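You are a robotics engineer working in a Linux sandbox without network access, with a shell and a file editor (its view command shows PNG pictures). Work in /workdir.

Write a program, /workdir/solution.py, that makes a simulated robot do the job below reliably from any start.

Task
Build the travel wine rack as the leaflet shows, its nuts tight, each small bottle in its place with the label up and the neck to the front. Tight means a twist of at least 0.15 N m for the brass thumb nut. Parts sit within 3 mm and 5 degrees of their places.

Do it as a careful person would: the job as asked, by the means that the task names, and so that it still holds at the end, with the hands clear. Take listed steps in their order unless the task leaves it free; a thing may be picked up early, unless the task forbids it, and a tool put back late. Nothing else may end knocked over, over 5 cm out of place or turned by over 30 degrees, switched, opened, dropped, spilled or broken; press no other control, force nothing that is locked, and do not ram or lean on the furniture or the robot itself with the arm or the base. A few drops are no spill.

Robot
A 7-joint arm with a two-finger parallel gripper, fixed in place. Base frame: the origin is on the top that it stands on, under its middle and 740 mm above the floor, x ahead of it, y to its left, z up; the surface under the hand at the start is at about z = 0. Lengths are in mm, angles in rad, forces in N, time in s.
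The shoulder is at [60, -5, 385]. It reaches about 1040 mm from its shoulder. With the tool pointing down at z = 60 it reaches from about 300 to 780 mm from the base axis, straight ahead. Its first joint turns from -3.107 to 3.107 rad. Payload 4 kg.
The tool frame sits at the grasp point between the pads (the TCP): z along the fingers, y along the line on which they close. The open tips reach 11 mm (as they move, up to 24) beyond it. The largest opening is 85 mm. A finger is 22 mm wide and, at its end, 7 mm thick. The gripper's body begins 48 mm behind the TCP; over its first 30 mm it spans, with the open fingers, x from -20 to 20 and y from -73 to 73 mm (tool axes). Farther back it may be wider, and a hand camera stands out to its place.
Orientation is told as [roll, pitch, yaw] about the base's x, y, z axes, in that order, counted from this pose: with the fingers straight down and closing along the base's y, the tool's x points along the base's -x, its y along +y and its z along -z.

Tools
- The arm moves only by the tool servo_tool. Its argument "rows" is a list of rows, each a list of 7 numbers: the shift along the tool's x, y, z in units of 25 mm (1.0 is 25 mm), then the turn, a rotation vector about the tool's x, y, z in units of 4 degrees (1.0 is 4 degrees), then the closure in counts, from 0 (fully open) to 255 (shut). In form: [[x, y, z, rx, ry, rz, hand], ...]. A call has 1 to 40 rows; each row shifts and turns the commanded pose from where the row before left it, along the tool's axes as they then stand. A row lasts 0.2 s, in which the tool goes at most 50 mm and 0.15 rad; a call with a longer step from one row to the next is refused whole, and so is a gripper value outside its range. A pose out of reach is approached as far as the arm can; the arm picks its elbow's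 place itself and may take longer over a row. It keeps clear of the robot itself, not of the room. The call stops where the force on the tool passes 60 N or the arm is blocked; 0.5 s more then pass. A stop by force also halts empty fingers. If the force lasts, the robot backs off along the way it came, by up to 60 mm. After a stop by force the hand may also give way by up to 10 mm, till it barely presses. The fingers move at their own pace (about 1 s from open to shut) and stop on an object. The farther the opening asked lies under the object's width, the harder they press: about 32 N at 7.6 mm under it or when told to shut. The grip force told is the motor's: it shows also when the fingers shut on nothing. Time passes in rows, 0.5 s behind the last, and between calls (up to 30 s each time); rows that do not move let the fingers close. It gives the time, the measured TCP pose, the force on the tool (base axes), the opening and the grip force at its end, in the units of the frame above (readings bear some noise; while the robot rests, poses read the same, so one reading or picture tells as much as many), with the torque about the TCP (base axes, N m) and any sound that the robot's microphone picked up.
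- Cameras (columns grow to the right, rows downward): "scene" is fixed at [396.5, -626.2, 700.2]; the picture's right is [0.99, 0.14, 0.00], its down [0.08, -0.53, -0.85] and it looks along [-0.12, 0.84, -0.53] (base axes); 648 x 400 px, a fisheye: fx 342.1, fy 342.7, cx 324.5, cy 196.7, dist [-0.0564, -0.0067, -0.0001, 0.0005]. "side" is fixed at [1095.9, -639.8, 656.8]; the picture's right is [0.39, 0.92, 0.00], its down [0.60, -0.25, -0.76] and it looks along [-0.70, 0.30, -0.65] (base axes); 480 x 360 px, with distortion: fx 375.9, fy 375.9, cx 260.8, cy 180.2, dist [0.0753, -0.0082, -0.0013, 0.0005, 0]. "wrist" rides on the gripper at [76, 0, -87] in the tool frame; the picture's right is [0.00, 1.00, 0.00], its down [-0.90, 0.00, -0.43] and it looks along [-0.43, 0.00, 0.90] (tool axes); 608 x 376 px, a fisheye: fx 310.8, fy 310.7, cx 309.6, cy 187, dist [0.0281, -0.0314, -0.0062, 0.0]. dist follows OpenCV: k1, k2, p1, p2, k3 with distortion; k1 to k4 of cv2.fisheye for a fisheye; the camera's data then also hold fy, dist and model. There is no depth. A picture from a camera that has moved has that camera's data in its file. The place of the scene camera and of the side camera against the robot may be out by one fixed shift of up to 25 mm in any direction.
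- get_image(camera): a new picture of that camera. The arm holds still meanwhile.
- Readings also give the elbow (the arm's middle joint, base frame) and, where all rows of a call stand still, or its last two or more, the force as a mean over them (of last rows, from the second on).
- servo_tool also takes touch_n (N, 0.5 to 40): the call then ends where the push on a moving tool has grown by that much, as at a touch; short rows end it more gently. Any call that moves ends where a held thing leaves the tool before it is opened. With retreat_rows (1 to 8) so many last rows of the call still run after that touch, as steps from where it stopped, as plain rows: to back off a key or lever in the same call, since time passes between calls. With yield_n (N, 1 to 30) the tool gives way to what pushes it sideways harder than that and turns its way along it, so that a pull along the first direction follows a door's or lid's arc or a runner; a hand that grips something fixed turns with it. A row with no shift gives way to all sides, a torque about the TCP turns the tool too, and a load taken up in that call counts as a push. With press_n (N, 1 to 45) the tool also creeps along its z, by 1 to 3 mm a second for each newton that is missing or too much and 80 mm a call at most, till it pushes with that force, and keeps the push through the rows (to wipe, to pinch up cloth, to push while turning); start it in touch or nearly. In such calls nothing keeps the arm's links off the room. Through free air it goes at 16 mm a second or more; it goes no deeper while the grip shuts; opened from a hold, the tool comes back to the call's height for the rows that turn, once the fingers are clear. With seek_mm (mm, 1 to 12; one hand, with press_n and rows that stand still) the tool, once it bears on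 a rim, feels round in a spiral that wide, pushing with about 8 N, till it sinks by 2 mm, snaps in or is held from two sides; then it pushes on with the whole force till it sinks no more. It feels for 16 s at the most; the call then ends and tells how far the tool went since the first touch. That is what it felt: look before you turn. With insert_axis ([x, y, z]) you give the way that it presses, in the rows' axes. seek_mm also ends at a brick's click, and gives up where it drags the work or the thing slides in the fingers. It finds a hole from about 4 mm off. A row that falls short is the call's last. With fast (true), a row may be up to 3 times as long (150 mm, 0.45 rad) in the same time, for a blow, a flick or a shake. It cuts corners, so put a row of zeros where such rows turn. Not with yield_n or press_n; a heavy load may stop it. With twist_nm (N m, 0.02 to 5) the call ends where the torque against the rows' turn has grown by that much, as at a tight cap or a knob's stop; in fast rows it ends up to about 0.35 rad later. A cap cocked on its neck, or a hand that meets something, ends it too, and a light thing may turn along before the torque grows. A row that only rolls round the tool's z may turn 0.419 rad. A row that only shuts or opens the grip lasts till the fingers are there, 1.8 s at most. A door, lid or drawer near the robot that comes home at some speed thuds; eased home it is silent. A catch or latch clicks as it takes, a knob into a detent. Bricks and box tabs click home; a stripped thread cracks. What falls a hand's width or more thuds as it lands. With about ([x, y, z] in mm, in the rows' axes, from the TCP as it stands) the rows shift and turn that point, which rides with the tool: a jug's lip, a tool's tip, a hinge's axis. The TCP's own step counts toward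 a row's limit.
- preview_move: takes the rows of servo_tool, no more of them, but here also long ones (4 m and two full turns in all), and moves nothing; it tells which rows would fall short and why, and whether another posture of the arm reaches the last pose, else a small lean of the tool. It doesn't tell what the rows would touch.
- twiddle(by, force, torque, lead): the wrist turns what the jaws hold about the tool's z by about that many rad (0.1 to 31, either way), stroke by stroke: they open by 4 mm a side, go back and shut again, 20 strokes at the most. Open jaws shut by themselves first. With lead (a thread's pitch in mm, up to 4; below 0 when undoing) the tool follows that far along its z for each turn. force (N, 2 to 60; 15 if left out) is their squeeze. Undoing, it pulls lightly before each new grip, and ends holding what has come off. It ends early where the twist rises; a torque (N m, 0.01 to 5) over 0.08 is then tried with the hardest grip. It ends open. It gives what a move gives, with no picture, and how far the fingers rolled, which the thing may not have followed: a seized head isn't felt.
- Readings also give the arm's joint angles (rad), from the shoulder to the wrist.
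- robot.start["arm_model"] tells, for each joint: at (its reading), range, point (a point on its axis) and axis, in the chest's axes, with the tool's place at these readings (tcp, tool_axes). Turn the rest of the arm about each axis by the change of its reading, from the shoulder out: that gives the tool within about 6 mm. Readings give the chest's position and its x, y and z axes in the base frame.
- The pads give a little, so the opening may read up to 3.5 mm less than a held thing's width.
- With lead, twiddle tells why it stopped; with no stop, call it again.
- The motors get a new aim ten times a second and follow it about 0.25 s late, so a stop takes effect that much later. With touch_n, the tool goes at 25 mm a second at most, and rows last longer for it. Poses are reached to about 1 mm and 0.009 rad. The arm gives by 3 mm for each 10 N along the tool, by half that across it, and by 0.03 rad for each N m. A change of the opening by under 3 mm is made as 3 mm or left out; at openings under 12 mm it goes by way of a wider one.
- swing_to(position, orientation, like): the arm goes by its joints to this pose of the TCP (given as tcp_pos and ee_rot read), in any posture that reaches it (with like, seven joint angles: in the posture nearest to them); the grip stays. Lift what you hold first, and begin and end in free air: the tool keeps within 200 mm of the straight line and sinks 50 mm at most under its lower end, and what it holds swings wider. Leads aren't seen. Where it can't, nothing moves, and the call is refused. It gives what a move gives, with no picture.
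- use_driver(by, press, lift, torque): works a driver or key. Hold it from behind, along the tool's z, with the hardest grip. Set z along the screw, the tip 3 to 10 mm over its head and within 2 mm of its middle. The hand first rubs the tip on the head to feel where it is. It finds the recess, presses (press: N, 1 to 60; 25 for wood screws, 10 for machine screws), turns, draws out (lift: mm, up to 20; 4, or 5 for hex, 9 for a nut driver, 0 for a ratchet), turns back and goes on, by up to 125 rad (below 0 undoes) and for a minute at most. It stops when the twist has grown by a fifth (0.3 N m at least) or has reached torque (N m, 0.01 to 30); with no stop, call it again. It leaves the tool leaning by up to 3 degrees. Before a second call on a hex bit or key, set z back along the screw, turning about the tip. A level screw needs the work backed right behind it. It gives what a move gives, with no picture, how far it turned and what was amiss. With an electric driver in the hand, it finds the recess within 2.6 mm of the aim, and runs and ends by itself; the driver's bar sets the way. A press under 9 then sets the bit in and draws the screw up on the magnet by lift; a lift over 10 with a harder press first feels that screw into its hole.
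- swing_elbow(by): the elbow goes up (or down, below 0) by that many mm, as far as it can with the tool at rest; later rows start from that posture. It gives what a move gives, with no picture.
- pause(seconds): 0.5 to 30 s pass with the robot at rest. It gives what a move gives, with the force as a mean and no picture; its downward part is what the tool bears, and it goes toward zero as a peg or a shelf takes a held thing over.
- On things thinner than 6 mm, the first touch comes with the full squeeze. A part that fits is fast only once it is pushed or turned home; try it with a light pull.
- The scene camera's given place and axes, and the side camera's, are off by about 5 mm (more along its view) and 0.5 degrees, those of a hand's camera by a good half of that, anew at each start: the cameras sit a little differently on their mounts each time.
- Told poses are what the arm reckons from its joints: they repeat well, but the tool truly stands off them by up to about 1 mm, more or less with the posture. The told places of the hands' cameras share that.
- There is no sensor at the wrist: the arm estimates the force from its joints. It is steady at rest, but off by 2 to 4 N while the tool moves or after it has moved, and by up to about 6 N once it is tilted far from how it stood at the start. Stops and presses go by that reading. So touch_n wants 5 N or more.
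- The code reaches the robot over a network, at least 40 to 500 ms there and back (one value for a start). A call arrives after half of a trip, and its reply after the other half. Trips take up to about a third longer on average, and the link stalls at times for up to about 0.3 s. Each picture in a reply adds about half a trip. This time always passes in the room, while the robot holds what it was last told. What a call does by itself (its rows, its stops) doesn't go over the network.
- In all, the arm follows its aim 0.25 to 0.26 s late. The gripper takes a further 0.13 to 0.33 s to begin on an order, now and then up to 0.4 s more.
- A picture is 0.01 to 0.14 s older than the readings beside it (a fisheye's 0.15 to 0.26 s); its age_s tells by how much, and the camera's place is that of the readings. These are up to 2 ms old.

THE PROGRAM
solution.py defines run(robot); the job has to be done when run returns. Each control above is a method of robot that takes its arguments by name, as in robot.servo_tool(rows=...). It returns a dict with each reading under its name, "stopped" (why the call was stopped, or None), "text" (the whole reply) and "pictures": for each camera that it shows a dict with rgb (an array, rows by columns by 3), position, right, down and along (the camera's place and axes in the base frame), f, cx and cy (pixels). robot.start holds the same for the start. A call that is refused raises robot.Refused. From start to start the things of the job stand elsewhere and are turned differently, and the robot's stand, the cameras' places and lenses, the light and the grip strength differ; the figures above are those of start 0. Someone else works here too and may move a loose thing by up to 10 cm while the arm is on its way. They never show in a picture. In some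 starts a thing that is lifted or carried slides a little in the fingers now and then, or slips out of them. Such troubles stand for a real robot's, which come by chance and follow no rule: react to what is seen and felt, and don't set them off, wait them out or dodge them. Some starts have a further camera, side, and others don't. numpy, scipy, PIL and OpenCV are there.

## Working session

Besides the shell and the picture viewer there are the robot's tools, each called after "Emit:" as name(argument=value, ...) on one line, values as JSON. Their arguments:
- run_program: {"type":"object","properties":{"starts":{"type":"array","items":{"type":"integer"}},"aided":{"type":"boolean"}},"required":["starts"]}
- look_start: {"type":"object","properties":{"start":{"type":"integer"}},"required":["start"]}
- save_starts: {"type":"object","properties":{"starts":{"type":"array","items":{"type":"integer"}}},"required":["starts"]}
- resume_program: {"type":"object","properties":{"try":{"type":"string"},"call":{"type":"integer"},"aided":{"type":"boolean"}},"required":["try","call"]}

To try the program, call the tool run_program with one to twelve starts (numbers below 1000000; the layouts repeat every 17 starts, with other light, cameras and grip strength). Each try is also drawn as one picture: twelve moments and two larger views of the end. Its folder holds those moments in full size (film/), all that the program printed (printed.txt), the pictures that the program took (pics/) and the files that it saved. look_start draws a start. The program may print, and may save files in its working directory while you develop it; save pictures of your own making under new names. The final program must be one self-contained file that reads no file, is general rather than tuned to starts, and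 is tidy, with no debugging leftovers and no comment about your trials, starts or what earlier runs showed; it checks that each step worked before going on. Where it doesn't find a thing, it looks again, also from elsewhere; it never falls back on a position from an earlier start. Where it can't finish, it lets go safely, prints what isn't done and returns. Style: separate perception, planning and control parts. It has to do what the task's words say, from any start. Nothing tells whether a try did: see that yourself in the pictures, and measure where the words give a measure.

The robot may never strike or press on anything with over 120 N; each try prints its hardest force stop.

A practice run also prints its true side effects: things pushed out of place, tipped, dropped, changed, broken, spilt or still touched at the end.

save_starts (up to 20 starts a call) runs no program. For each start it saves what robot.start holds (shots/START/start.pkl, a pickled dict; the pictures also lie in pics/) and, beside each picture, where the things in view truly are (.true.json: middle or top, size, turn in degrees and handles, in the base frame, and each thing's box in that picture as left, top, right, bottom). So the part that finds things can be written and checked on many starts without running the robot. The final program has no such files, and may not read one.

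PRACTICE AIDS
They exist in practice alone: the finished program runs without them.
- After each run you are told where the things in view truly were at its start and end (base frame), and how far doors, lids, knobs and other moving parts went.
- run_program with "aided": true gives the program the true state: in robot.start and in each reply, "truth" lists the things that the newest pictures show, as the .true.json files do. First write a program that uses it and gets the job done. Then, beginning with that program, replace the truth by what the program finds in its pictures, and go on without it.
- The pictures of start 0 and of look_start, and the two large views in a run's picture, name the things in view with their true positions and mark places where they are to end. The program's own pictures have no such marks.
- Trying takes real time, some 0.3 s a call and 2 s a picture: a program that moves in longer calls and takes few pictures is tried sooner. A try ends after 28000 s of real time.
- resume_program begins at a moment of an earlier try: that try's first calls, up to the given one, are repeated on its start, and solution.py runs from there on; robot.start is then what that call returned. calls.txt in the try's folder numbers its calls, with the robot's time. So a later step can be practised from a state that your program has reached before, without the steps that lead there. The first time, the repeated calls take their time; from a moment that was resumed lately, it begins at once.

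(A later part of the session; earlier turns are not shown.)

```bash
cd /workdir && cat src/r_handle.py src/s_job.py
```

```text
# =============================================================================
# Control: taking, threading, laying down and screwing
# =============================================================================
TWIST, RIDE = 0.15, 0.4
RAIL_TRIES = [(0, 0, 0), (0, 0, 0), (0, 0.7, 0), (0, -0.7, 0), (0, 0, 0.006), (0, 0, -0.006), (1.5, 0, 0), (-1.5, 0, 0),
              (0, 1.4, 0), (0, -1.4, 0)]
ROUND_TRIES = [(0, 0, 0), (2, 0, 0), (-2, 0, 0), (0, 0, 0), (0, 2, 0), (0, -2, 0)]


class Handler(Surveyor):
    """Moves one part at a time, watching and feeling how it goes."""

    def __init__(self, arm, scene):
        super().__init__(arm, scene)
        self.move = self.seen_hold = None

    def holding(self):
        return self.scene.held is not None and abs(self.arm.opening - self.move.grasp.width) < 3.6

    def feel(self, goal, step, touch_n):
        """Moves gently; tells whether something was touched."""
        stopped = self.arm.move(goal, step=step, touch_n=touch_n)
        if stopped and "force" not in stopped:
            raise Mishap(stopped)
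        return bool(stopped)

    def sight(self, part, view, within):
        """Refits a part to a view; a loose one that is not there is forgotten."""
        swing = part.kind.swing
        fit = self.scene.fit(part, [view], [4, 4, 0.7, 1e-4, 1e-4, 4 * swing], [within, within, 0, 0, 0, within * swing / 2])
        if fit.quality < IN_SIGHT:
            if not part.fitted:
                self.scene.parts.remove(part)
            raise Mishap(f"the {part} is not where it was")
        part.pose = fit.pose

    def reach(self, part, grasp):
        """Brings the open fingers down on either side of a part; they may stop a little short."""
        arm, short = self.arm, 0.0

        def tool():
            return (part.pose @ grasp.tool).shifted(short * UP)
        self.sight(part, arm.look(), 7)
        self.sight(part, self.look_from(backed(tool(), 45)), 3)
        if self.feel(tool(), 5, 7):
            short = max(arm.tool.p[2] - tool().p[2], 0) + 1
            if short > 7 or part.kind is BOTTLES:
                self.scene.snags.extend(grasp.tips(tool().shifted(-short * UP)))
                raise Mishap(f"the fingers met something beside the {part}")
        for _ in range(3):
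            arm.land(tool(), 0.3, 0.003, 5)
            self.sight(part, arm.look(), 2)
            if np.abs(arm.tool.step_to(tool())[:2]).max() < 1.3:
                break

    def approach(self, move):
        self.move, move.part.pose = move, move.start
        self.arm.set_opening(move.grasp.opening)
        self.cruise(within_reach(stand_off(move.start @ move.grasp.tool)))
        self.reach(move.part, move.grasp)
        move.start = move.part.pose

    def clasp(self, part):
        arm, scene = self.arm, self.scene
        scene.held, scene.hold, self.seen_hold = part, arm.tool.inverse @ part.pose, None
        arm.grip(SHUT)
        if not self.holding():
            scene.snags.extend(self.move.grasp.tips(arm.tool))
            raise Mishap(f"the fingers did not close on the {part}")

    def take(self, move):
        self.approach(move)
        self.clasp(move.part)
        self.sight_hold(self.look_from(self.arm.aim.shifted(40 * UP)))

    def sight_hold(self, view):
        """Refits the held part in the hand."""
        scene, part = self.scene, self.scene.held
        long = part.kind not in ROUND
        for search in ([3 * long, 1, 6, 0, 0.05 * long, 0], [12 * long, 1, 10, 0, 0.15 * long, 0]):
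            fit = scene.fit(part, [view], HOLD_SLACK[part.kind], search)
            if fit.quality > IN_SIGHT:
                break
        if not self.holding() or fit.quality < (IN_SIGHT if long else FAINT):
            raise Mishap(f"the {part} has slipped")
        seen = view.tool.inverse @ fit.pose
        if long:
            scene.hold = seen
        elif self.seen_hold is None:
            self.seen_hold = seen
        elif np.linalg.norm(seen.p - self.seen_hold.p) > 1.5:
            scene.hold, self.seen_hold = seen @ self.seen_hold.inverse @ scene.hold, seen

    def carrying(self, place, z):
        """The tool pose that has the held part at this height over a place on the rack."""
        return self.scene.base.pose @ Pose([place.p[0], place.p[1], z], place.R) @ self.scene.hold.inverse

    def held_z(self):
        return self.arm.tool(self.scene.hold.p)[2]

    def rail_depth(self):
        """How far both of the held rail's holes are seen to be down their rods."""
        self.sight_hold(self.look_from(self.arm.aim))
        return ROD_TOP - (self.arm.tool @ self.scene.hold)(box((-ROD_X, ROD_X), (0,), (0,)))[:, 2].max()

    def hover(self, place, z):
        """Brings the held part over a place on the rack, and looks at both."""
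        for _ in range(3):
            if np.linalg.norm((self.carrying(place, z).p - self.arm.aim.p)[:2]) > 10:
                self.cruise(self.carrying(place, z))
            else:
                self.go(self.carrying(place, z), step=12, rest=6)
            view = self.arm.look()
            self.sight_hold(view)
            if self.sight_base(view):
                return view
        raise Mishap("the base is not seen clearly from over it")

    def find_rods(self, place):
        """Gets the held part's holes over the rods' tips; gives the place where it did."""
        arm, scene, kind = self.arm, self.scene, self.scene.held.kind
        enough = 1.1 if kind is NUTS else 4.5
        for attempt, (x, y, yaw) in enumerate(RAIL_TRIES if kind is RAILS else ROUND_TRIES):
            view = self.hover(place, ROD_TOP + 28)
            aim = place.shifted(0.7 * scene.rod_offset(view, place)) if kind is NUTS else place
            aim = aim @ Pose.flat(x, y, 0, yaw)
            self.go(self.carrying(aim, ROD_TOP + 12))
            if not self.feel(self.carrying(aim, ROD_TOP + 4), 4, 7):
                arm.land(self.carrying(aim, ROD_TOP + 4), tries=6)
                self.feel(self.carrying(aim, ROD_TOP - 8), 3, 6)
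            depth = ROD_TOP - self.held_z()
            if kind is RAILS and depth > 4:
                depth = self.rail_depth()
            if -4 < depth < enough and (kind is SPACERS or kind is NUTS and attempt >= 3):
                arm.seek()
                aim = Pose(scene.base.pose.inverse(arm.tool(scene.hold.p)), place.R)
                depth = ROD_TOP - self.held_z()
            if enough < depth < (4.5 if kind is NUTS else 20) and np.linalg.norm((aim.p - place.p)[:2]) < 5:
                return aim
        raise Mishap(f"the {kind.name} does not go onto the rods")

    def thread(self, place):
        """Slides the held rail or spacer down the rods to its place."""
        for _ in range(3):
            aim = self.find_rods(place)
            for push in (14, 18, 22):
                if not self.feel(self.carrying(aim, place.p[2] + 5), 5, push):
                    self.feel(self.carrying(aim, place.p[2] - 4), 2, 6)
                if self.held_z() < place.p[2] + 12:
                    return self.let_go(self.scene.base.pose @ place, True)
                if self.scene.held.kind is RAILS and ROD_TOP - self.held_z() - self.rail_depth() > 3.5:
                    break
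                self.arm.land(self.carrying(aim, self.held_z() + 2), tries=6)
            self.go(self.carrying(aim, ROD_TOP + 28), step=8)
        raise Mishap(f"the {self.scene.held} sticks on the rods")

    def lay_down(self, goal, fitted):
        """Sets the held part down from just above its goal."""
        def tool(over):
            return goal.shifted(over * UP) @ self.scene.hold.inverse
        if self.feel(tool(9), 5, 9):
            raise Mishap(f"the {self.scene.held} met something on its way down")
        self.sight_hold(self.look_from(tool(9)))
        self.arm.land(tool(4), 0.3, 0.003, 5)
        self.feel(tool(-4), 1, 5)
        self.let_go(goal, fitted)

    def cradle(self, place):
        self.hover(place, max(place.p[2] + 60, ROD_TOP + BOTTLE_R + 10))
        self.lay_down(self.scene.base.pose @ place, True)

    def adjust(self, move):
        """Lifts a bottle that lies a little off its place, and shifts it by that much."""
        correction = move.goal @ move.start.inverse
        self.take(move)
        self.lay_down(correction @ move.start, True)
        move.part.pose = move.goal

    def park(self, goal):
        self.cruise(goal.shifted(60 * UP) @ self.scene.hold.inverse)
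        self.sight_hold(self.arm.look())
        self.lay_down(goal, False)

    def shove(self, move):
        """Slides the fingers onto a rail's end, past that of its neighbour, and draws it aside."""
        arm, aside = self.arm, move.goal.p - move.start.p
        self.approach(move)
        self.feel(arm.aim.shifted(-np.sign(move.grasp.tool.p[0]) * (END_GAP + END_HOLD) * move.start.R[:, 0]), 3, 7)
        self.clasp(move.part)
        self.feel(arm.aim.shifted(aside), 4, 9)
        self.let_go(arm.tool @ self.scene.hold, False)
        arm.set_opening(OPEN)
        self.review([move.start.p])

    def relocate(self, move):
        """Takes a loose part to another place on the bench, where a fallen one may come to stand."""
        part = move.part
        self.take(move)
        self.park(move.goal)
        if part.fallen and (part.pose @ part.kind.inside).R[2, 2] > 0.99:
            part.kind, part.pose, part.views = part.kind.upright, part.pose @ part.kind.inside, ()
            part.slack = part.kind is NUTS

    def let_go(self, pose, fitted):
        part = self.scene.held
        self.arm.grip(self.move.grasp.opening)
        part.pose, part.fitted, self.scene.held = pose, fitted, None
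        self.go(backed(self.arm.aim, 30), step=10)

    def perch(self, place):
        """Leaves the held nut on the tip of its rod."""
        self.find_rods(place)
        self.let_go(self.scene.base.pose @ Pose([*place.p[:2], self.held_z()], place.R), True)

    def sight_nut(self, nut, views, slack):
        fit = self.scene.fit(nut, views, [*slack, 0, 0, 0], [*(1.5 * np.array(slack)), 0, 0, 0])
        if fit.quality < IN_SIGHT:
            raise Mishap("a nut is not seen on its rod")
        nut.pose = fit.pose

    def twiddle_down(self, nut, grasp):
        """Lets the wrist run a nut down till its twist rises, or it has had its turns."""
        arm, left = self.arm, turning_left(nut, 1.5)
        while left > 0.5:
            reply = arm.call("twiddle", by=min(31, left), force=15, torque=TWIST, lead=THREAD_PITCH)
            if reply["stopped"] and "rose" not in reply["stopped"]:
                raise Mishap(reply["stopped"])
            left = 0 if reply["stopped"] else left - max(reply["fingers rolled"], 0.5)
            nut.pose.p[2] = max(NUT_Z, nut.pose.p[2] - THREAD_PITCH * reply["fingers rolled"] / (2 * np.pi))
            arm.land(hand(nut.pose(grasp.tool.p), lean_and_yaw(arm.tool)[1]), 0.5, 0.02, 4)

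    def stroke(self, nut, grasp, yaws):
        """Turns a nut on with the hardest grip, and goes back open.  Tells whether
        it stood fast, which shows in that its corners force the jaws apart."""
        arm = self.arm
        heights = np.maximum(nut.pose.p[2] - THREAD_PITCH * (yaws[0] - np.array(yaws)) / (2 * np.pi), NUT_Z)
        arm.land(Pose.flat(*nut.pose.p, yaws[0]) @ grasp.tool, 0.5, 0.02, 4)
        arm.grip(SHUT)
        if abs(arm.opening - grasp.width) > 3.6:
            raise Mishap("the fingers did not close on the nut")
        narrowest = arm.opening
        for end in range(2, len(yaws), 2):
            unhindered(arm.follow([Pose.flat(*nut.pose.p[:2], heights[i], yaws[i]) @ grasp.tool for i in (end - 1, end)]))
            narrowest = min(narrowest, arm.opening)
            fast = arm.opening > narrowest + RIDE
            if fast:
                break
        arm.grip(grasp.opening)
        nut.pose.p[2] = heights[end]
        views = [self.look_from(arm.aim)]
        unhindered(arm.follow([Pose.flat(*nut.pose.p, yaw) @ grasp.tool for yaw in yaws[end::-1] + 4 * yaws[:1]]))
        self.sight_nut(nut, views + [arm.look()], (0.7, 0.7, 0.2))
        return fast

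    def stroke_down(self, nut, grasp, yaws):
        """Turns a nut on, stroke by stroke; tells whether it stood fast twice running."""
        fast = 0
        for _ in range(int(turning_left(nut, 3) / (yaws[0] - yaws[-2])) + 2):
            fast = fast + 1 if self.stroke(nut, grasp, yaws) else 0
            if fast == 2:
                return True
        return False

    def tighten(self, nut):
        """Runs a perched nut down its rod till it is tight."""
        arm, scene = self.arm, self.scene
        grasp, yaws = plan_stroke(nut.pose.p)
        upright = grasp.cost == 0
        nut.pose = Pose.flat(*nut.pose.p, yaws[-1] if upright else yaws[0])
        self.move = Move(nut, nut.pose, grasp, nut.pose, 0)
        arm.set_opening(grasp.opening)
        self.cruise(within_reach(backed(Pose.flat(*nut.pose.p, yaws[-1] if upright else np.mean(yaws)) @ grasp.tool, 85)))
        self.reach(nut, grasp)
        if upright:
            self.twiddle_down(nut, grasp)
        tight = self.stroke_down(nut, grasp, yaws[len(yaws) // 2:] if upright else yaws)
        nut.pose.p[2] = max(nut.pose.p[2], NUT_Z)
        self.sight_nut(nut, [self.look_from(arm.aim)], (0.3, 0.3, 3))
        if not tight or nut.pose.p[2] > NUT_Z + 3:
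            raise Mishap("a nut does not get tight")
        nut.pose = min((scene.base.pose @ place for place in rod_places(NUT_Z).values()),
                       key=lambda pose: np.linalg.norm(pose.p - nut.pose.p))
        nut.slack = False
        self.go(backed(arm.aim, 30), step=10)

    def put_back(self):
        """Sets the held part down by touch where it was taken."""
        arm, scene, start = self.arm, self.scene, self.move.start
        self.cruise(start.shifted(60 * UP) @ scene.hold.inverse)
        with suppress(Mishap):
            self.sight_hold(arm.look())
        self.feel(start.shifted(-4 * UP) @ scene.hold.inverse, 2, 6)
        self.let_go(start, False)

    def free(self):
        """Empties the hand and backs it off, whatever it was doing."""
        arm, scene = self.arm, self.scene
        if self.holding():
            return self.put_back()
        if scene.held:
            scene.parts.remove(scene.held)
            scene.held = None
        if self.move and arm.aim.p[2] < CRUISE_Z - 30:
            arm.grip(self.move.grasp.opening)
            self.go(within_reach(backed(arm.aim, 40)), step=10)

    def retire(self):
        """Leaves the hand open, empty and clear of everything."""
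        with suppress(Trouble):
            self.free()
        if self.holding():
            with suppress(Trouble):
                self.feel(Pose([*self.arm.aim.p[:2], 20], self.arm.aim.R), 3, 6)
            self.arm.grip(self.move.grasp.opening)
        self.arm.move(aloft(self.arm.aim, max(HIGH_Z - 30, self.arm.aim.p[2])), step=20)


# =============================================================================
# The job
# =============================================================================
TRIES = 6


class Builder:
    """Follows the leaflet, step by step."""

    def __init__(self, robot):
        self.arm, self.scene = Arm(robot), Scene()
        self.hands = Handler(self.arm, self.scene)
        self.steps = [("two lower rails", RAILS, rail_places(LOWER_Z)),
                      ("the lower bottles", BOTTLES, bottle_places(LOWER_ROW, LOWER_Z)),
                      ("four spacers", SPACERS, rod_places(SPACER_Z)),
                      ("two upper rails", RAILS, rail_places(UPPER_Z)),
                      ("four nuts", NUTS, rod_places(NUT_Z)),
                      ("the upper bottles", BOTTLES, bottle_places(UPPER_ROW, UPPER_Z))]

    def survey(self):
        self.hands.find_kit(self.hands.find_base())

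    def build(self):
        while self.steps:
            _, kind, places = self.steps[0]
            mishaps, shaken, checked = 0, False, False
            while not checked:
                try:
                    if shaken:
                        self.recover(places)
                    elif self.open_places(places):
                        self.advance(kind, self.open_places(places))
                    else:
                        self.check(places)
                        checked = True
                    shaken = False
                except Mishap as mishap:
                    print(f"Trying again: {mishap}.")
                    mishaps, shaken = mishaps + 1, True
                    if mishaps > TRIES:
                        raise
            self.steps.pop(0)

    def in_place(self, places):
        """The fitted parts at these places."""
        points = self.scene.base.pose([place.p for place in places.values()])
        return [part for part in self.scene.parts if part.fitted and np.linalg.norm(points - part.pose.p, axis=1).min() < 15]

    def check(self, places):
        self.hands.inspect(self.in_place(places))
        if self.open_places(places):
            raise Mishap("a part is not in its place")

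    def open_places(self, places):
        fitted = [part.pose.p for part in self.scene.parts if part.fitted and not part.slack]
        return {name: place for name, place in places.items()
                if all(np.linalg.norm(self.scene.base.pose(place.p) - point) > 10 for point in fitted)}

    def plan(self, kind, places):
        scene = self.scene
        goals = {name: scene.base.pose @ place for name, place in places.items()}
        if kind is BOTTLES:
            return plan_bottles(scene, goals)
        return cheapest(plan_move(scene, part, next(iter(goals.values()))) for part in scene.loose(kind))

    def clear_way(self, kind, places):
        """Where no part can be taken as it lies: frees a rail, stands up what has fallen, or makes room."""
        scene = self.scene
        shove = kind is RAILS and plan_shove(scene, scene.base.pose @ next(iter(places.values())))
        if shove:
            return self.hands.shove(shove)
        for part in sorted(scene.parts, key=lambda part: part.kind.upright is not kind):
            move = part.fallen and plan_rescue(scene, part)
            if not move and part.kind.upright is kind and not part.fitted:
                move = plan_clearing(scene, part)
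            if move:
                return self.hands.relocate(move)
        self.hands.given_up = 0
        raise Mishap(f"no {kind.name} can be brought to its place")

    def advance(self, kind, places):
        """Makes one move towards filling these places."""
        for part in self.scene.parts:
            if part.fitted and part.slack:
                return self.hands.tighten(part)
        move = self.plan(kind, places)
        if move is None:
            return self.clear_way(kind, places)
        place = self.scene.base.pose.inverse @ move.goal
        if kind is BOTTLES and np.linalg.norm(move.goal.p - move.start.p) < 10:
            return self.hands.adjust(move)
        self.hands.take(move)
        if kind is NUTS:
            self.hands.perch(place)
        elif kind is not BOTTLES:
            self.hands.thread(place)
        elif place.p[2] > SPACER_Z:
            self.hands.cradle(place)
        else:
            self.hands.park(move.goal)

    def recover(self, places):
        """Frees the hand, and looks again where things may have changed."""
        scene, hands = self.scene, self.hands
        spots = [hands.move.start.p] if hands.move else []
        on_rack = hands.move and hands.move.part.fitted
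        if scene.held and not hands.holding():
            spots.insert(0, self.arm.tool.p)
        hands.free()
        self.arm.set_opening(OPEN)
        if on_rack:
            hands.inspect([part for part in self.in_place(places) if part.slack])
        if scene.missing() or not on_rack:
            hands.review(spots)


def run(robot):
    builder = Builder(robot)
    try:
        builder.survey()
        builder.build()
        print("The rack is built.")
    except Trouble as trouble:
        print(f"Stopped: {trouble}. Not done: {', '.join(step[0] for step in builder.steps)}.")
    finally:
        with suppress(Trouble):
            builder.hands.retire()
```

```bash
cd /workdir && cat dev/dbg.py dev/e20.py dev/ev.sh dev/lg.sh dev/ed.py
```

```text
import json, pickle, os, sys, copy, glob
np.set_printoptions(precision=2,suppress=True,linewidth=200)
def ps(p): return np.concatenate([p.p,np.degrees(Rotation.from_matrix(p.R).as_euler('xyz'))])
def fm(a,n=1): return '['+' '.join('%.*f'%(n,x) for x in a)+']'
NL=[0]; NC=[0]; LOG=open('log.txt','w',buffering=1)
def log(*a): print(*a,file=LOG)
_look=Arm.look
def _dlook(a):
    v=_look(a); NL[0]+=1; NC[0]+=1
    with open('looks.txt','a') as f: f.write(json.dumps(dict(tool=[v.tool.p.tolist(),v.tool.R.tolist()],opening=v.opening,mount=[v.mount.p.tolist(),v.mount.R.tolist()],t=a.reply['t']))+'\n')
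    return v
Arm.look=_dlook
def show(a,tag=''):
    l=a.reply; log('   ',tag,'c%d t%.0f'%(NC[0],l['t']),fm(l['tcp_pos']),'e',fm(a.error()*[1,1,1,57.3,57.3,57.3]),'F',fm(l['contact_force']),'T',fm(l['wrist_torque'],2),'w',l['gripper_width'],'g%.0f'%l['grip_force'],'el%.0f'%elbow_swerve(l['elbow'],a.tool),'J',fm(np.array(a.joints)[[2,6]],2),'%.2f'%wrist_roll(a.tool),(l.get('stopped') or '').replace('stopped in row','r').replace('the force on the tool changed by as much as was asked','touch').split('; the commanded')[0][:160])
_note=Arm._note
def _dnote(a,r):
    NC[0]+=1; x=_note(a,r); t=r.get('text','')
    for w in ('thud','click','crack','heard','sound'):
        if w in t: log('    SOUND c%d'%NC[0],t[max(0,t.index(w)-60):t.index(w)+80].replace('\n',' ')); break
    return x
Arm._note=_dnote; NC[0]=-1
_follow=Arm.follow
def _dfollow(a,poses,**how):
    r=_follow(a,poses,**how); OP.append((a.opening,a.torque[2]))
    if r or how or np.abs(a.error()[:3]).max()>25: show(a,'>'+','.join('%s'%k[:2] for k in how))
    return r
Arm.follow=_dfollow
def wrapm(cls,name,before=None,after=None):
    f=getattr(cls,name)
    def g(s,*a,**k):
        if before: before(s,*a,**k)
        r=f(s,*a,**k)
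        if after: after(s,r,*a,**k)
        return r
    setattr(cls,name,g)
QUIET=[0]; ALL=[0]; OP=[]
wrapm(Arm,'grip',after=lambda a,r,w:QUIET[0] or show(a,'grip%d'%w))
wrapm(Arm,'land',after=lambda a,r,*x,**k:show(a,'land%d'%r))
wrapm(Arm,'call',after=lambda a,r,t,**k:show(a,t+' %s'%r.get('fingers rolled','')))
_fit=Scene.fit
def _dfit(s,part,views,slack,search=None):
    f=_fit(s,part,views,slack,search)
    if len(views)<=2 or f.quality>.66 and not part.fallen or ALL[0]: log('  L%d'%(NL[0]-1),'HELD' if part is s.held else '',part,fm(ps(part.pose.inverse@f.pose)),'q%.2f'%f.quality,' '.join('%s%.1f'%(k,v) for k,v in sorted(f.shares.items())))
    return f
Scene.fit=_dfit
wrapm(Scene,'calibrate',after=lambda s,r,v,p:log('calib',r,fm(v[0].mount.p),fm(ps(s.base.pose)) if s.base else ''))
wrapm(Scene,'find_parts',after=lambda s,r,v,c,*x:log('find L%d'%(NL[0]-len(v)),fm(c,0),'missing',' '.join(c or k.name for k,c in s.missing()),'|',' '.join('%s %s q%.2f'%(p,fm(ps(p.pose),0),getattr(p,'q',0)) for p in s.parts if p.fallen)))
wrapm(Scene,'_try_guess',after=lambda s,r,p:setattr(p,'q',r))
wrapm(Handler,'approach',before=lambda s,m:log('== TAKE',m.part,fm(ps(m.start)),'to',fm(ps(s.scene.base.pose.inverse@m.goal)),'pitch,roll',fm(np.degrees(np.arcsin(m.grasp.tool.R[2,:2]))),'c%d'%NC[0]))
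wrapm(Handler,'feel',after=lambda s,r,*a:s.scene.held and log('      z %.1f'%s.held_z()))
wrapm(Handler,'stroke',before=lambda *a:(QUIET.__setitem__(0,1),OP.clear()),after=lambda s,r,n,g,y:(QUIET.__setitem__(0,0),log('   stroke c%d t%.0f z%.1f'%(NC[0],s.arm.reply['t'],n.pose.p[2]),r,' '.join('%.1f/%.2f'%o for o in OP if o[0]<25))))
wrapm(Handler,'tighten',before=lambda s,n:log('== TIGHTEN',fm(n.pose.p),'lean %.2f'%plan_stroke(n.pose.p)[0].cost,len(plan_stroke(n.pose.p)[1]),'c%d'%NC[0]))
wrapm(Surveyor,'inspect',before=lambda s,p:log('== INSPECT c%d'%NC[0]))
wrapm(Scene,'rod_offset',after=lambda s,r,v,p:log('  stub',fm(r@s.base.pose.R.T@v.tool.R)))
wrapm(Scene,'inspect',before=lambda *a:ALL.__setitem__(0,1),after=lambda *a:ALL.__setitem__(0,0))
_mi=Trouble.__init__
def _dmi(e,*a): log('!! MISHAP c%d'%NC[0],*a); _mi(e,*a)
Trouble.__init__=_dmi
KINDS={k.name:k for k in (BASE,*STANDING,*FALLEN.values())}
def _dump(b,*a):
    sc=b.scene; P=lambda p:(p.p,p.R); a=b.arm
    pickle.dump(dict(base=P(sc.base.pose),parts=[(p.kind.name,P(p.pose),p.colour,(p.fitted,p.slack),[(v.rgb,P(v.tool),v.opening) for v in p.views] if p.kind is NUTS and not p.fitted else []) for p in sc.parts],beds=[P(p) for p in sc.beds],lanes=[P(p) for p in sc.lanes],bench=sc.bench,mount=P(a.mount),aim=P(a.aim),closure=a.closure,steps=len(b.steps),pic={k:v for k,v in PIC.items() if k!='rgb'}),open('ck%04d.pkl'%NC[0],'wb'))
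wrapm(Builder,'advance',before=_dump)
PIC={}
_run=run
def run(robot):
    ck=open('/workdir/dev/resume').read().strip() if os.path.exists('/workdir/dev/resume') else ''
    if not ck: PIC.update(robot.start['pictures']['wrist']); return _run(robot)
    d=pickle.load(open('/workdir/runs/'+ck,'rb')); NC[0]=int(ck[-8:-4])-1; PIC.update(d['pic'])
    robot.start['pictures']={'wrist':d['pic']}
    def survey(b):
        sc,a=b.scene,b.arm; sc.base=Part(BASE,Pose(*d['base'])); sc.beds=[Pose(*p) for p in d['beds']]; sc.lanes=[Pose(*p) for p in d.get('lanes',[])]; sc.bench=d.get('bench'); a.mount=Pose(*d['mount']); a.aim=Pose(*d['aim']); a.closure=d['closure']
        for k,p,c,f,vs in d['parts']:
            sc.parts.append(Part(KINDS[k],Pose(*p),c,[View(dict(d['pic'],rgb=r),Pose(*t),o,a.mount) for r,t,o in vs])); sc.parts[-1].fitted,sc.parts[-1].slack=f if isinstance(f,tuple) else (f,k=='nut')
        b.steps=b.steps[-d['steps']:]
        if sc.bench is None: sc.bench=bench_outline(sc.others()+[Part(BOTTLES,p) for p in sc.beds])
    Builder.survey=survey
    _run(robot)


TRIES=20
LEFT={SPACERS:3,NUTS:3}; RNG=np.random.default_rng(5)
_take=Handler.take
def _dtake(h,m):
    _take(h,m); k=m.part.kind; a=h.arm
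    if LEFT.get(k,0)>0:
        LEFT[k]-=1
        top=aloft(a.aim,RNG.uniform(110,200) if k is SPACERS else 175)
        a.move(top)
        if k is NUTS:
            top=min((top.nudged([0,0,0,0,s,0]) for s in (-.9,.9)),key=lambda t:-t.R[2,0])
            if not reachable(top): top=within_reach(top)
            a.move(top,rest=3)
        a.grip(45); a.grip(SHUT); log('== DROP',k.name,fm(a.tool.p),'c%d'%NC[0])
        raise Mishap('dropped')
Handler.take=_dtake
_survey=Builder.survey
def _dsurvey(b):
    _survey(b); sc=b.scene; R=sorted(sc.loose(RAILS),key=lambda r:np.linalg.norm(r.pose.p-sc.base.pose.p))
    spots=[]
    while R:
        r=R.pop(0); o=min(R,key=lambda q:np.linalg.norm(q.pose.p-r.pose.p)); R.remove(o)
        d=r.pose.inverse(o.pose.p)[1]; m=plan_between(sc,r,[r.pose],[r.pose@Pose([0,d-np.sign(d)*22.5,0])],end_grasps())
        if m: b.hands.shove(m); spots.append(r.pose.p)
    b.arm.set_opening(OPEN); b.hands.review(spots)
Builder.survey=_dsurvey
#!/bin/bash
# ev.sh run [from-pattern]: the main events
grep -E '^(==|!!|find|    SOUND)' /workdir/runs/$1/log.txt | sed -e 's/-0\.0\b/0/g; s/\b0\.0\b/0/g; s/; the commanded.*//; s/pitch,roll //; s/\(SOUND c[0-9]*\).*heard:/\1/' | cut -c1-${W:-120} | awk '/^find/{n++; if(n>1){last=$0; next}} !/^find/{if(n>1)print last" (x"n")"; n=0} {print}' | sed -n "/${2:-==}/,\$p"
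#!/bin/bash
# lg.sh run from-call to-call
awk -v a=$2 -v b=$3 '{if(match($0,/ c[0-9]+/)){c=substr($0,RSTART+2,RLENGTH-2)+0} if(c>=a&&c<=b)print}' /workdir/runs/$1/log.txt | sed -e 's/ T \[[^]]*\]//' -e 's/ e \[[^]]*\]//' -e 's/-0\.0\b/0/g; s/\b0\.0\b/0/g; s/^ *//; s/\(SOUND c[0-9]*\).*heard:/\1/' | grep -v swing_elbow | cut -c1-${W:-130}
def _f(f): return '/workdir/src/'+f+('' if f.endswith('.py') else '.py')
def sub(f,a,b,n=1):
    s=open(_f(f)).read(); assert a in s,(f,a); open(_f(f),'w').write(s.replace(a,b,n))
def between(f,a,b,new):
    s=open(_f(f)).read(); i=s.index(a); j=s.index(b,i) if b else len(s); open(_f(f),'w').write(s[:i]+new+s[j:])
```

```bash
cd /workdir && cat src/f_find.py src/g_scene.py
```

```text
# =============================================================================
# Perception: finding parts
# =============================================================================
# A colour's tint is (log red/green, log green/blue).
TINTS = {"red": (0.65, -0.10), "blue": (-0.26, -0.45), "green": (-0.48, 0.24),
         "yellow": (0.05, 0.40), "purple": (0.30, -0.50), "brass": (0.11, 0.38), "walnut": (0.21, 0.10)}


def likeness(view, colour):
    """How much each pixel has of a colour, from 0 to about 1."""
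    red, green, blue = np.moveaxis(np.log(view.rgb + np.float32(12)), 2, 0)
    tint, light = red - green + 1j * (green - blue), (red + green + blue) / 3
    if colour == "walnut":
        return 0.5 * (5.3 - np.maximum(light, 4.7)) - np.abs(tint - complex(*TINTS[colour])).astype(np.float32)
    if colour == "white":
        return np.clip((light - 4.9) / 0.5 - np.abs(tint) / 0.2, 0, 1)
    tint = tint / complex(*TINTS[colour])
    return np.clip(1.6 * (tint.real - 1.5 * np.abs(tint.imag)), 0, 1).astype(np.float32)


class Ground:
    """A square grid on the bench, on which several pictures are laid together."""

    def __init__(self, views, centre, half, grain):
        self.views, self.grain, self.rim = views, grain, int(170 / grain)
        steps = grain * np.arange(-int(half / grain) - self.rim, int(half / grain) + self.rim + 1)
        self.xy = np.dstack(np.meshgrid(centre[0] + steps, centre[1] + steps))
        self.size = len(steps) - 2 * self.rim
        self.layout = lru_cache(None)(self._layout)

    def _layout(self, view, z):
        points = np.dstack([self.xy, np.full(self.xy.shape[:2], z)])
        pixels, sight = view.project(points), view.camera.p - points
        seen = ndimage.minimum_filter(view.inside(view.free, pixels), 3)
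        return pixels, seen * np.maximum(sight[..., 2] / np.linalg.norm(sight, axis=2) - 0.35, 0) ** 2

    def mean(self, z, layer):
        """The mean of layer(view, pixels) over the pictures that see a cell of this level."""
        total, weights = 0.0, 1e-6
        for view in self.views:
            pixels, weight = self.layout(view, z)
            total, weights = total + layer(view, pixels) * weight, weights + weight
        return total / weights

    def colour(self, z, colour, blur):
        field = self.mean(z, lambda view, pixels: view.sample(likeness(view, colour), pixels))
        return ndimage.gaussian_filter(field.astype(np.float32), blur / self.grain)

    def edges(self, z):
        """Edges on this level as complex numbers, with twice the angle of their normal."""
        def oriented(view, pixels):
            flat = cv2.GaussianBlur(view.sample(view.channels, pixels), (0, 0), 0.7)
            slope = (np.gradient(flat, axis=1) + 1j * np.gradient(flat, axis=0)) ** 2
            return slope.sum(2) / (np.abs(slope).sum(2) + 6.0 ** 2)
        field = self.mean(z, oriented).astype(np.complex64)
        return ndimage.gaussian_filter(field, 0.8) - ndimage.gaussian_filter(field, 5.0)

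    def at(self, field, yaw, xs, ys):
        """For a part turned like this on each cell, the field at some of its points."""
        cells = np.round(Pose.flat(0, 0, 0, yaw)(box(xs, ys, (0,))) / self.grain).astype(int) + self.rim
        stack = np.stack([field[row:row + self.size, col:col + self.size] for col, row, _ in cells])
        return stack.reshape(len(xs), len(ys), self.size, self.size)

    def best(self, score, yaws, count):
        """The poses at which score(yaw) peaks, the best first."""
        top, turn_at = np.full((self.size,) * 2, -np.inf), np.zeros((self.size,) * 2)
        for yaw in yaws:
            value = score(yaw)
            turn_at[value > top] = yaw
            top = np.maximum(top, value)
        cells = np.argwhere((top >= ndimage.maximum_filter(top, int(24 / self.grain) | 1)) & (top > 0.05))
        cells = sorted(map(tuple, cells), key=lambda cell: -top[cell])[:count]
        return [(top[cell], Pose.flat(*self.xy[self.rim + cell[0], self.rim + cell[1]], 0, turn_at[cell])) for cell in cells]

    def slabs(self, count):
        field, (x, y) = self.edges(SLAB[2]), SLAB[:2] / 2

        def score(yaw):
            long = self.at(field, yaw, np.linspace(10 - x, x - 10, 9), (-y, y)).mean((0, 1))
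            short = self.at(field, yaw, (-x, x), np.linspace(10 - y, y - 10, 5)).mean((0, 1))
            return ((short - long) * np.exp(-2j * yaw)).real / 2
        return self.best(score, np.arange(0, np.pi, 0.03), count)

    def rails(self, count):
        field = self.colour(TRAY_Z + 17, "walnut", 2)

        def score(yaw):
            bar = self.at(field, yaw, np.linspace(-124, 124, 9), (-26, -19, -4, 4, 19, 26))
            middle = bar[:, 2:4].min(1)
            sides = middle - np.maximum(bar[:, :2].min(1), bar[:, 4:].min(1))
            ends = middle[[0, -1]] - self.at(field, yaw, (-142, 142), (0,))[:, 0]
            return np.tanh(np.vstack([sides, ends]) / 0.15).mean(0)
        return self.best(score, np.arange(0, np.pi, 0.035), count)

    def hole_pairs(self, count):
        """The poses of rails that would account for two small dark spots."""
        def dark(view, pixels):
            light = np.log(view.channels[..., 0] + 12)
            filled = cv2.morphologyEx(light, cv2.MORPH_CLOSE, np.ones((9, 9), np.uint8))
            return view.sample(cv2.GaussianBlur(filled - light, (0, 0), 1), pixels)
        field = self.mean(TRAY_Z + RAIL[2] - 1, dark)
        ring = np.round(6.5 * spokes(0, 2 * np.pi, 13)[1:, :2] / self.grain).astype(int)
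        field = field - np.max([np.roll(field, shift, (0, 1)) for shift in ring], 0)
        peaks = (field >= ndimage.maximum_filter(field, 5)) & (field > 0.08)
        pairs = [(min(first, second), Pose.flat(*(a + b) / 2, 0, np.arctan2(*(b - a)[::-1])))
                 for (first, a), (second, b) in combinations(zip(field[peaks], self.xy[peaks]), 2)
                 if abs(np.linalg.norm(b - a) - 2 * ROD_X) < 6]
        return [pose for _, pose in sorted(pairs, key=lambda pair: -pair[0])[:count]]

    def bottles(self, colour, count):
        field = self.colour(TRAY_Z + BOTTLE_R + 10, colour, 3)

        def score(yaw):
            cap = self.at(field, yaw, (62, 88), (0,)).mean((0, 1))
            label = self.at(field, yaw, (-58, -28, 3), (-15, 15)).mean((0, 1))
            glass = self.at(field, yaw, (-76, 20, 32), (-12, 12)).mean((0, 1))
            return (cap + label + 2 * np.minimum(cap, label)) / 4 - glass
        return self.best(score, np.arange(0, 2 * np.pi, 0.07), count)

    def brass(self, heights, count):
        field = sum(self.colour(TRAY_Z + z, "brass", 3) for z in heights) / len(heights)
        ring = np.mean([self.at(field, yaw, (-20, 20), (0,)).mean((0, 1)) for yaw in np.arange(4) * np.pi / 4], 0)
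        return self.best(lambda yaw: self.at(field, yaw, (0,), (0,))[0, 0] - ring, [0.0], count)

    def standing(self, kind, colour):
        """Poses at which a part of this kind may rest the right way up."""
        if kind is BOTTLES:
            guesses = self.bottles(colour, 2)
        elif kind is RAILS:
            guesses = self.rails(6) + [(1, pose) for pose in self.hole_pairs(8)]
        else:
            guesses = self.brass((11,) if kind is NUTS else (11, 42), 14)
        return [pose.shifted((TRAY_Z - 1.5 + kind.rest) * UP) for score, pose in guesses if score > 0.35]

    def fallen(self, kind):
        """Poses at which a part of this kind may lie on its side, or lean on something."""
        if kind is NUTS:
            return [pose @ Pose.flat(0, 0, 0, yaw) @ tilted(degrees, 17) for score, pose in self.brass((11,), 6) if score > 0.6
                    for yaw in np.arange(8) * np.pi / 4 for degrees in (-30, 0, 30, 60)]
        colour, within, around, stances = FALLS[kind]
        level = lru_cache(None)(lambda z: self.colour(z, colour, 2))
        yaws = np.arange(0, 2 * np.pi, 4 / np.abs(within).max())

        def mean(points, yaw):
            return sum(self.at(level(6 * round(z / 6)), yaw, (x,), (y,))[0, 0] for x, y, z in points) / len(points)
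        return [pose @ stance for stance in stances
                for _, pose in self.best(lambda yaw: mean(stance(within), yaw) - mean(stance(around), yaw), yaws, 6)]


def tilted(degrees, z, about=1):
    return Pose(z * UP, turn(-np.radians(degrees) * np.eye(3)[about]))


def levelled(pose):
    """This pose, rolled about its x axis till its y axis is level."""
    along = pose.R[:, 0]
    side = unit(np.cross(UP, along))
    return Pose(pose.p, np.column_stack([along, side, np.cross(along, side)]))


# For long parts that have fallen: their colour, points in them, points round them, and how they may lie.
FALLS = {SPACERS: ("brass", box(np.linspace(-21, 21, 5), (-3, 3), (0,)),
                   np.vstack([box((-18, 0, 18), (-14, 14), (0,)), box((-34, 34), (-3, 3), (0,))]),
                   [tilted(0, 10), tilted(15, 17), tilted(35, 26), tilted(60, 34)]),
         RAILS: ("walnut", np.vstack([box((-120, -102, -34, 34, 102, 120), (-9, 9), (6,)), box((-68, 0, 68), (-9,), (6,))]),
                 np.vstack([box((-110, -34, 34, 110), (-26,), (0,)), box((-68, 0, 68), (9, 13), (6,)),
                            box((-140, 140), (0,), (0,))]),
                 [tilted(0, 13, 0), tilted(-25, 22, 0), tilted(-50, 24, 0)])}


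def strip_evidence(view, base):
    """How plainly the long side that faces this view shows both ends of the strip."""
    side = np.sign(base.inverse(view.camera.p)[1])
    xs = np.outer((-1, 1), STRIP_HALF + np.array([-9, -7, -5, -3, 3, 5, 7, 9])).ravel()
    pixels = view.project(base(box(xs, (side * SLAB[1] / 2,), np.arange(0, SLAB[2]))))
    if not view.inside(view.free, pixels).all():
        return np.nan
    face = view.sample(np.log(view.rgb + np.float32(12)), pixels).reshape(2, 2, 4, -1).mean(2)
    steps = face[:, 0] - face[:, 1]
    return np.sqrt(max(np.mean(steps[0] * steps[1]), 0.0))


# =============================================================================
# Perception: what is where
# =============================================================================
BASE_SLACK = np.array([3.0, 3.0, 0.5, 1e-3, 1e-3, 0.02])
MOUNT_SLACK = np.array([4.0, 4.0, 6.0, 0.008, 0.008, 0.008])
HOLD_SLACK = {RAILS: [2.0, 0.6, 1.0, 0.003, 0.02, 0.006], BOTTLES: [2.0, 0.5, 1.0, 0.0, 0.02, 0.006],
              SPACERS: [0.0, 0.5, 2.0, 0.004, 0.01, 0.0], NUTS: [0.0, 0.5, 2.0, 0.0, 0.0, 0.0],
              FALLEN[RAILS]: [2.0, 1.0, 1.0, 0.1, 0.02, 0.02], FALLEN[SPACERS]: [2.0, 1.0, 1.0, 0.0, 0.05, 0.05],
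              FALLEN[NUTS]: [1.0, 1.0, 1.0, 0.0, 0.05, 0.1]}
FALL_SEARCH = {RAILS: [8, 5, 4, 0.15, 0, 0.03], SPACERS: [5, 4, 5, 0, 0.2, 0.12], NUTS: [5, 5, 3, 0, 0.2, 0.3]}
IN_SIGHT, FAINT = 0.5, 0.35
SURE = {BASE: 0.75, RAILS: 0.8, BOTTLES: 0.62, SPACERS: 0.72, NUTS: 0.72,
        FALLEN[RAILS]: 0.66, FALLEN[SPACERS]: 0.66, FALLEN[NUTS]: 0.74}
FALL_DOUBT = 0.06
STANDING = (BOTTLES, RAILS, SPACERS, NUTS)
KIT = [(BOTTLES, colour) for colour in LOWER_ROW + UPPER_ROW] + 4 * [(RAILS, None), (SPACERS, None), (NUTS, None)]


class Scene:
    """What the robot believes to be on the bench and in its hand.  The beds are where
    bottles lay at first, the lanes where rails did, the snags where a grasp failed."""

    def __init__(self):
        self.base, self.parts, self.bench = None, [], None
        self.beds, self.lanes, self.snags = [], [], []
        self.held, self.hold = None, None

    def others(self, *but):
        return [part for part in self.parts + [self.base] if part is not None and part not in but]

    def loose(self, kind):
        return [part for part in self.parts if part.kind is kind and not part.fitted]

    def missing(self):
        wanted = list(KIT)
        for part in self.parts:
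            wanted.remove((part.kind.upright, part.colour))
        return wanted

    def fit(self, part, views, slack, search=None):
        if self.held:
            self.held.pose = views[-1].tool @ self.hold
        return fit_outline(part.kind.outline, views, part.pose, slack, search, self.others(part))

    def move_base(self, pose):
        shift = pose @ self.base.pose.inverse
        for part in self.parts:
            if part.fitted:
                part.pose = shift @ part.pose
        self.base.pose = pose

    def calibrate(self, views, pose):
        """Fits the base and the camera's mount together to views from all sides."""
        fit = fit_outline(base_edges, views, pose, [8, 8, 0.3, 0.001, 0.001, 0.05], mount_slack=MOUNT_SLACK)
        if fit.quality > SURE[BASE]:
            self.base = Part(BASE, fit.pose)
        return fit.quality > SURE[BASE]

    def find_base(self, views, centre):
        mount = views[0].mount
        for _, pose in Ground(views, centre, 600, 4.0).slabs(3):
            if self.calibrate(views, pose):
                return True
            for view in views:
                view.remount(mount)
        return False

    def find_base_again(self, views):
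        before = self.base.pose
        guesses = [Pose.flat(*pose.p, before.yaw + wrap(pose.yaw - before.yaw, np.pi))
                   for _, pose in Ground(views, before.p, 130, 2.5).slabs(5)]
        for guess in [before] + [pose for pose in guesses if abs(wrap(pose.yaw - before.yaw)) < 1.0]:
            self.move_base(guess)
            fit = self.fit(self.base, views, BASE_SLACK, [10, 10, 0, 0, 0, 0.05])
            if fit.quality > SURE[BASE]:
                self.move_base(fit.pose)
                return True
        self.move_base(before)
        return False

    def rod_offset(self, view, place):
        """How far the stub of the rod at a place is seen from where the base has it."""
        foot = self.base.pose @ Pose([place.p[0], place.p[1], 0])
        fit = fit_outline(stub_edges, [view], foot, [3, 3, 0, 0, 0, 0], [4, 4, 0, 0, 0, 0], [self.held])
        return foot.inverse(fit.pose.p) * (fit.quality > IN_SIGHT)

    def inspect(self, parts, views):
        """Checks fitted parts.  Those that sit awry count as loose, those not seen as missing."""
        for part in parts:
            slack = [3, 3, 1.5, 0.1 * (part.kind is BOTTLES), 0.003, 0.02 * (part.kind not in ROUND)]
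            fit = self.fit(part, views, slack, [4, 4, 0, 0, 0, 0])
            error = np.abs(part.pose.step_to(fit.pose))
            if fit.quality < IN_SIGHT:
                self.parts.remove(part)
            elif part.kind is BOTTLES and (np.hypot(*error[:2]) > 2.3 or error[3:].max() > np.radians(4.5)):
                part.pose, part.fitted = Pose([*fit.pose.p[:2], part.pose.p[2]], fit.pose.R), False

    def find_parts(self, views, centre, half, kinds):
        """Adds those of the missing parts of these kinds that the views show round a place."""
        ground = Ground(views, centre, half, max(2.0, half / 160))
        for kind, colour in dict.fromkeys(self.missing()):
            guesses = [Part(kind, pose, colour, views) for pose in ground.standing(kind, colour)] if kind in kinds else []
            if FALLEN.get(kind) in kinds:
                guesses += [Part(FALLEN[kind], pose, colour, views) for pose in ground.fallen(kind)]
            rated = [(self._try_guess(part), part) for part in guesses if not self._crowded(part)]
            for quality, part in sorted(rated, key=lambda pair: -pair[0]):
                if quality > SURE[part.kind] and (kind, colour) in self.missing() and not self._crowded(part):
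                    self.parts.append(part)

    def _crowded(self, part):
        return any(part.overlaps(other) for other in self.others(self.held))

    def _try_guess(self, part):
        """Fits a part that may be there to its views, and tells how well that went."""
        kind = part.kind
        if part.fallen:
            search = np.array(FALL_SEARCH[kind.upright])
            fit = self.fit(part, part.views, 1.5 * search + [0, 0, 0, 0, 0.02, 0.05], search)
            part.pose = levelled(fit.pose) if kind.upright in ROUND else fit.pose
            toppled = (part.pose @ kind.inside).R[2, 2] < 0.96 and part.pose(kind.corners)[:, 2].min() > -3
            return (fit.quality - FALL_DOUBT) * (fit.views > 1 and toppled)
        search = [6, 6, 0, 0, 0, 0] if kind in ROUND else [10, 6, 0, 0, 0, 0.08 if kind is BOTTLES else 0.04]
        fit = self.fit(part, part.views, [6, 6, 3, 1e-4, 1e-4, 0 if kind in ROUND else 0.06], search)
        part.pose = fit.pose
        part.pose.p[2] = kind.rest + (TRAY_Z if fit.pose.p[2] - kind.rest > TRAY_Z / 2 else 0.0)
        return fit.quality * (fit.views > 1 or kind not in ROUND)


def clutter(part):
    """Gives a function that rates a tool pose by the edges, such as a tray's rim,
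    that lie where its fingertips would come down beside a nut."""
    tips = box(np.arange(-12, 13, 3), np.outer((-1, 1), NUT_R + np.arange(6, 19, 2)).ravel(), (0,))
    yaws = np.arange(12) * np.pi / 12
    found = [[1e-4] for _ in yaws]
    for view in part.views if part.kind is NUTS else ():
        slope = np.hypot(*np.gradient(np.log(view.channels[..., 0] + 12)))
        for yaw, values in zip(yaws, found):
            points = Pose.flat(*(part.pose.p + 4 * UP), yaw)(tips)
            pixels = view.project(points)
            values.extend(view.sample(slope, pixels)[view.inside(view.free, pixels) & ~part.hides(view.camera.p, points)])
    levels = np.array([np.sqrt(np.mean(np.square(values))) for values in found])
    return lambda tool: 0.5 * np.interp(lean_and_yaw(tool)[1], yaws, levels / levels.min() - 1, period=np.pi)
```

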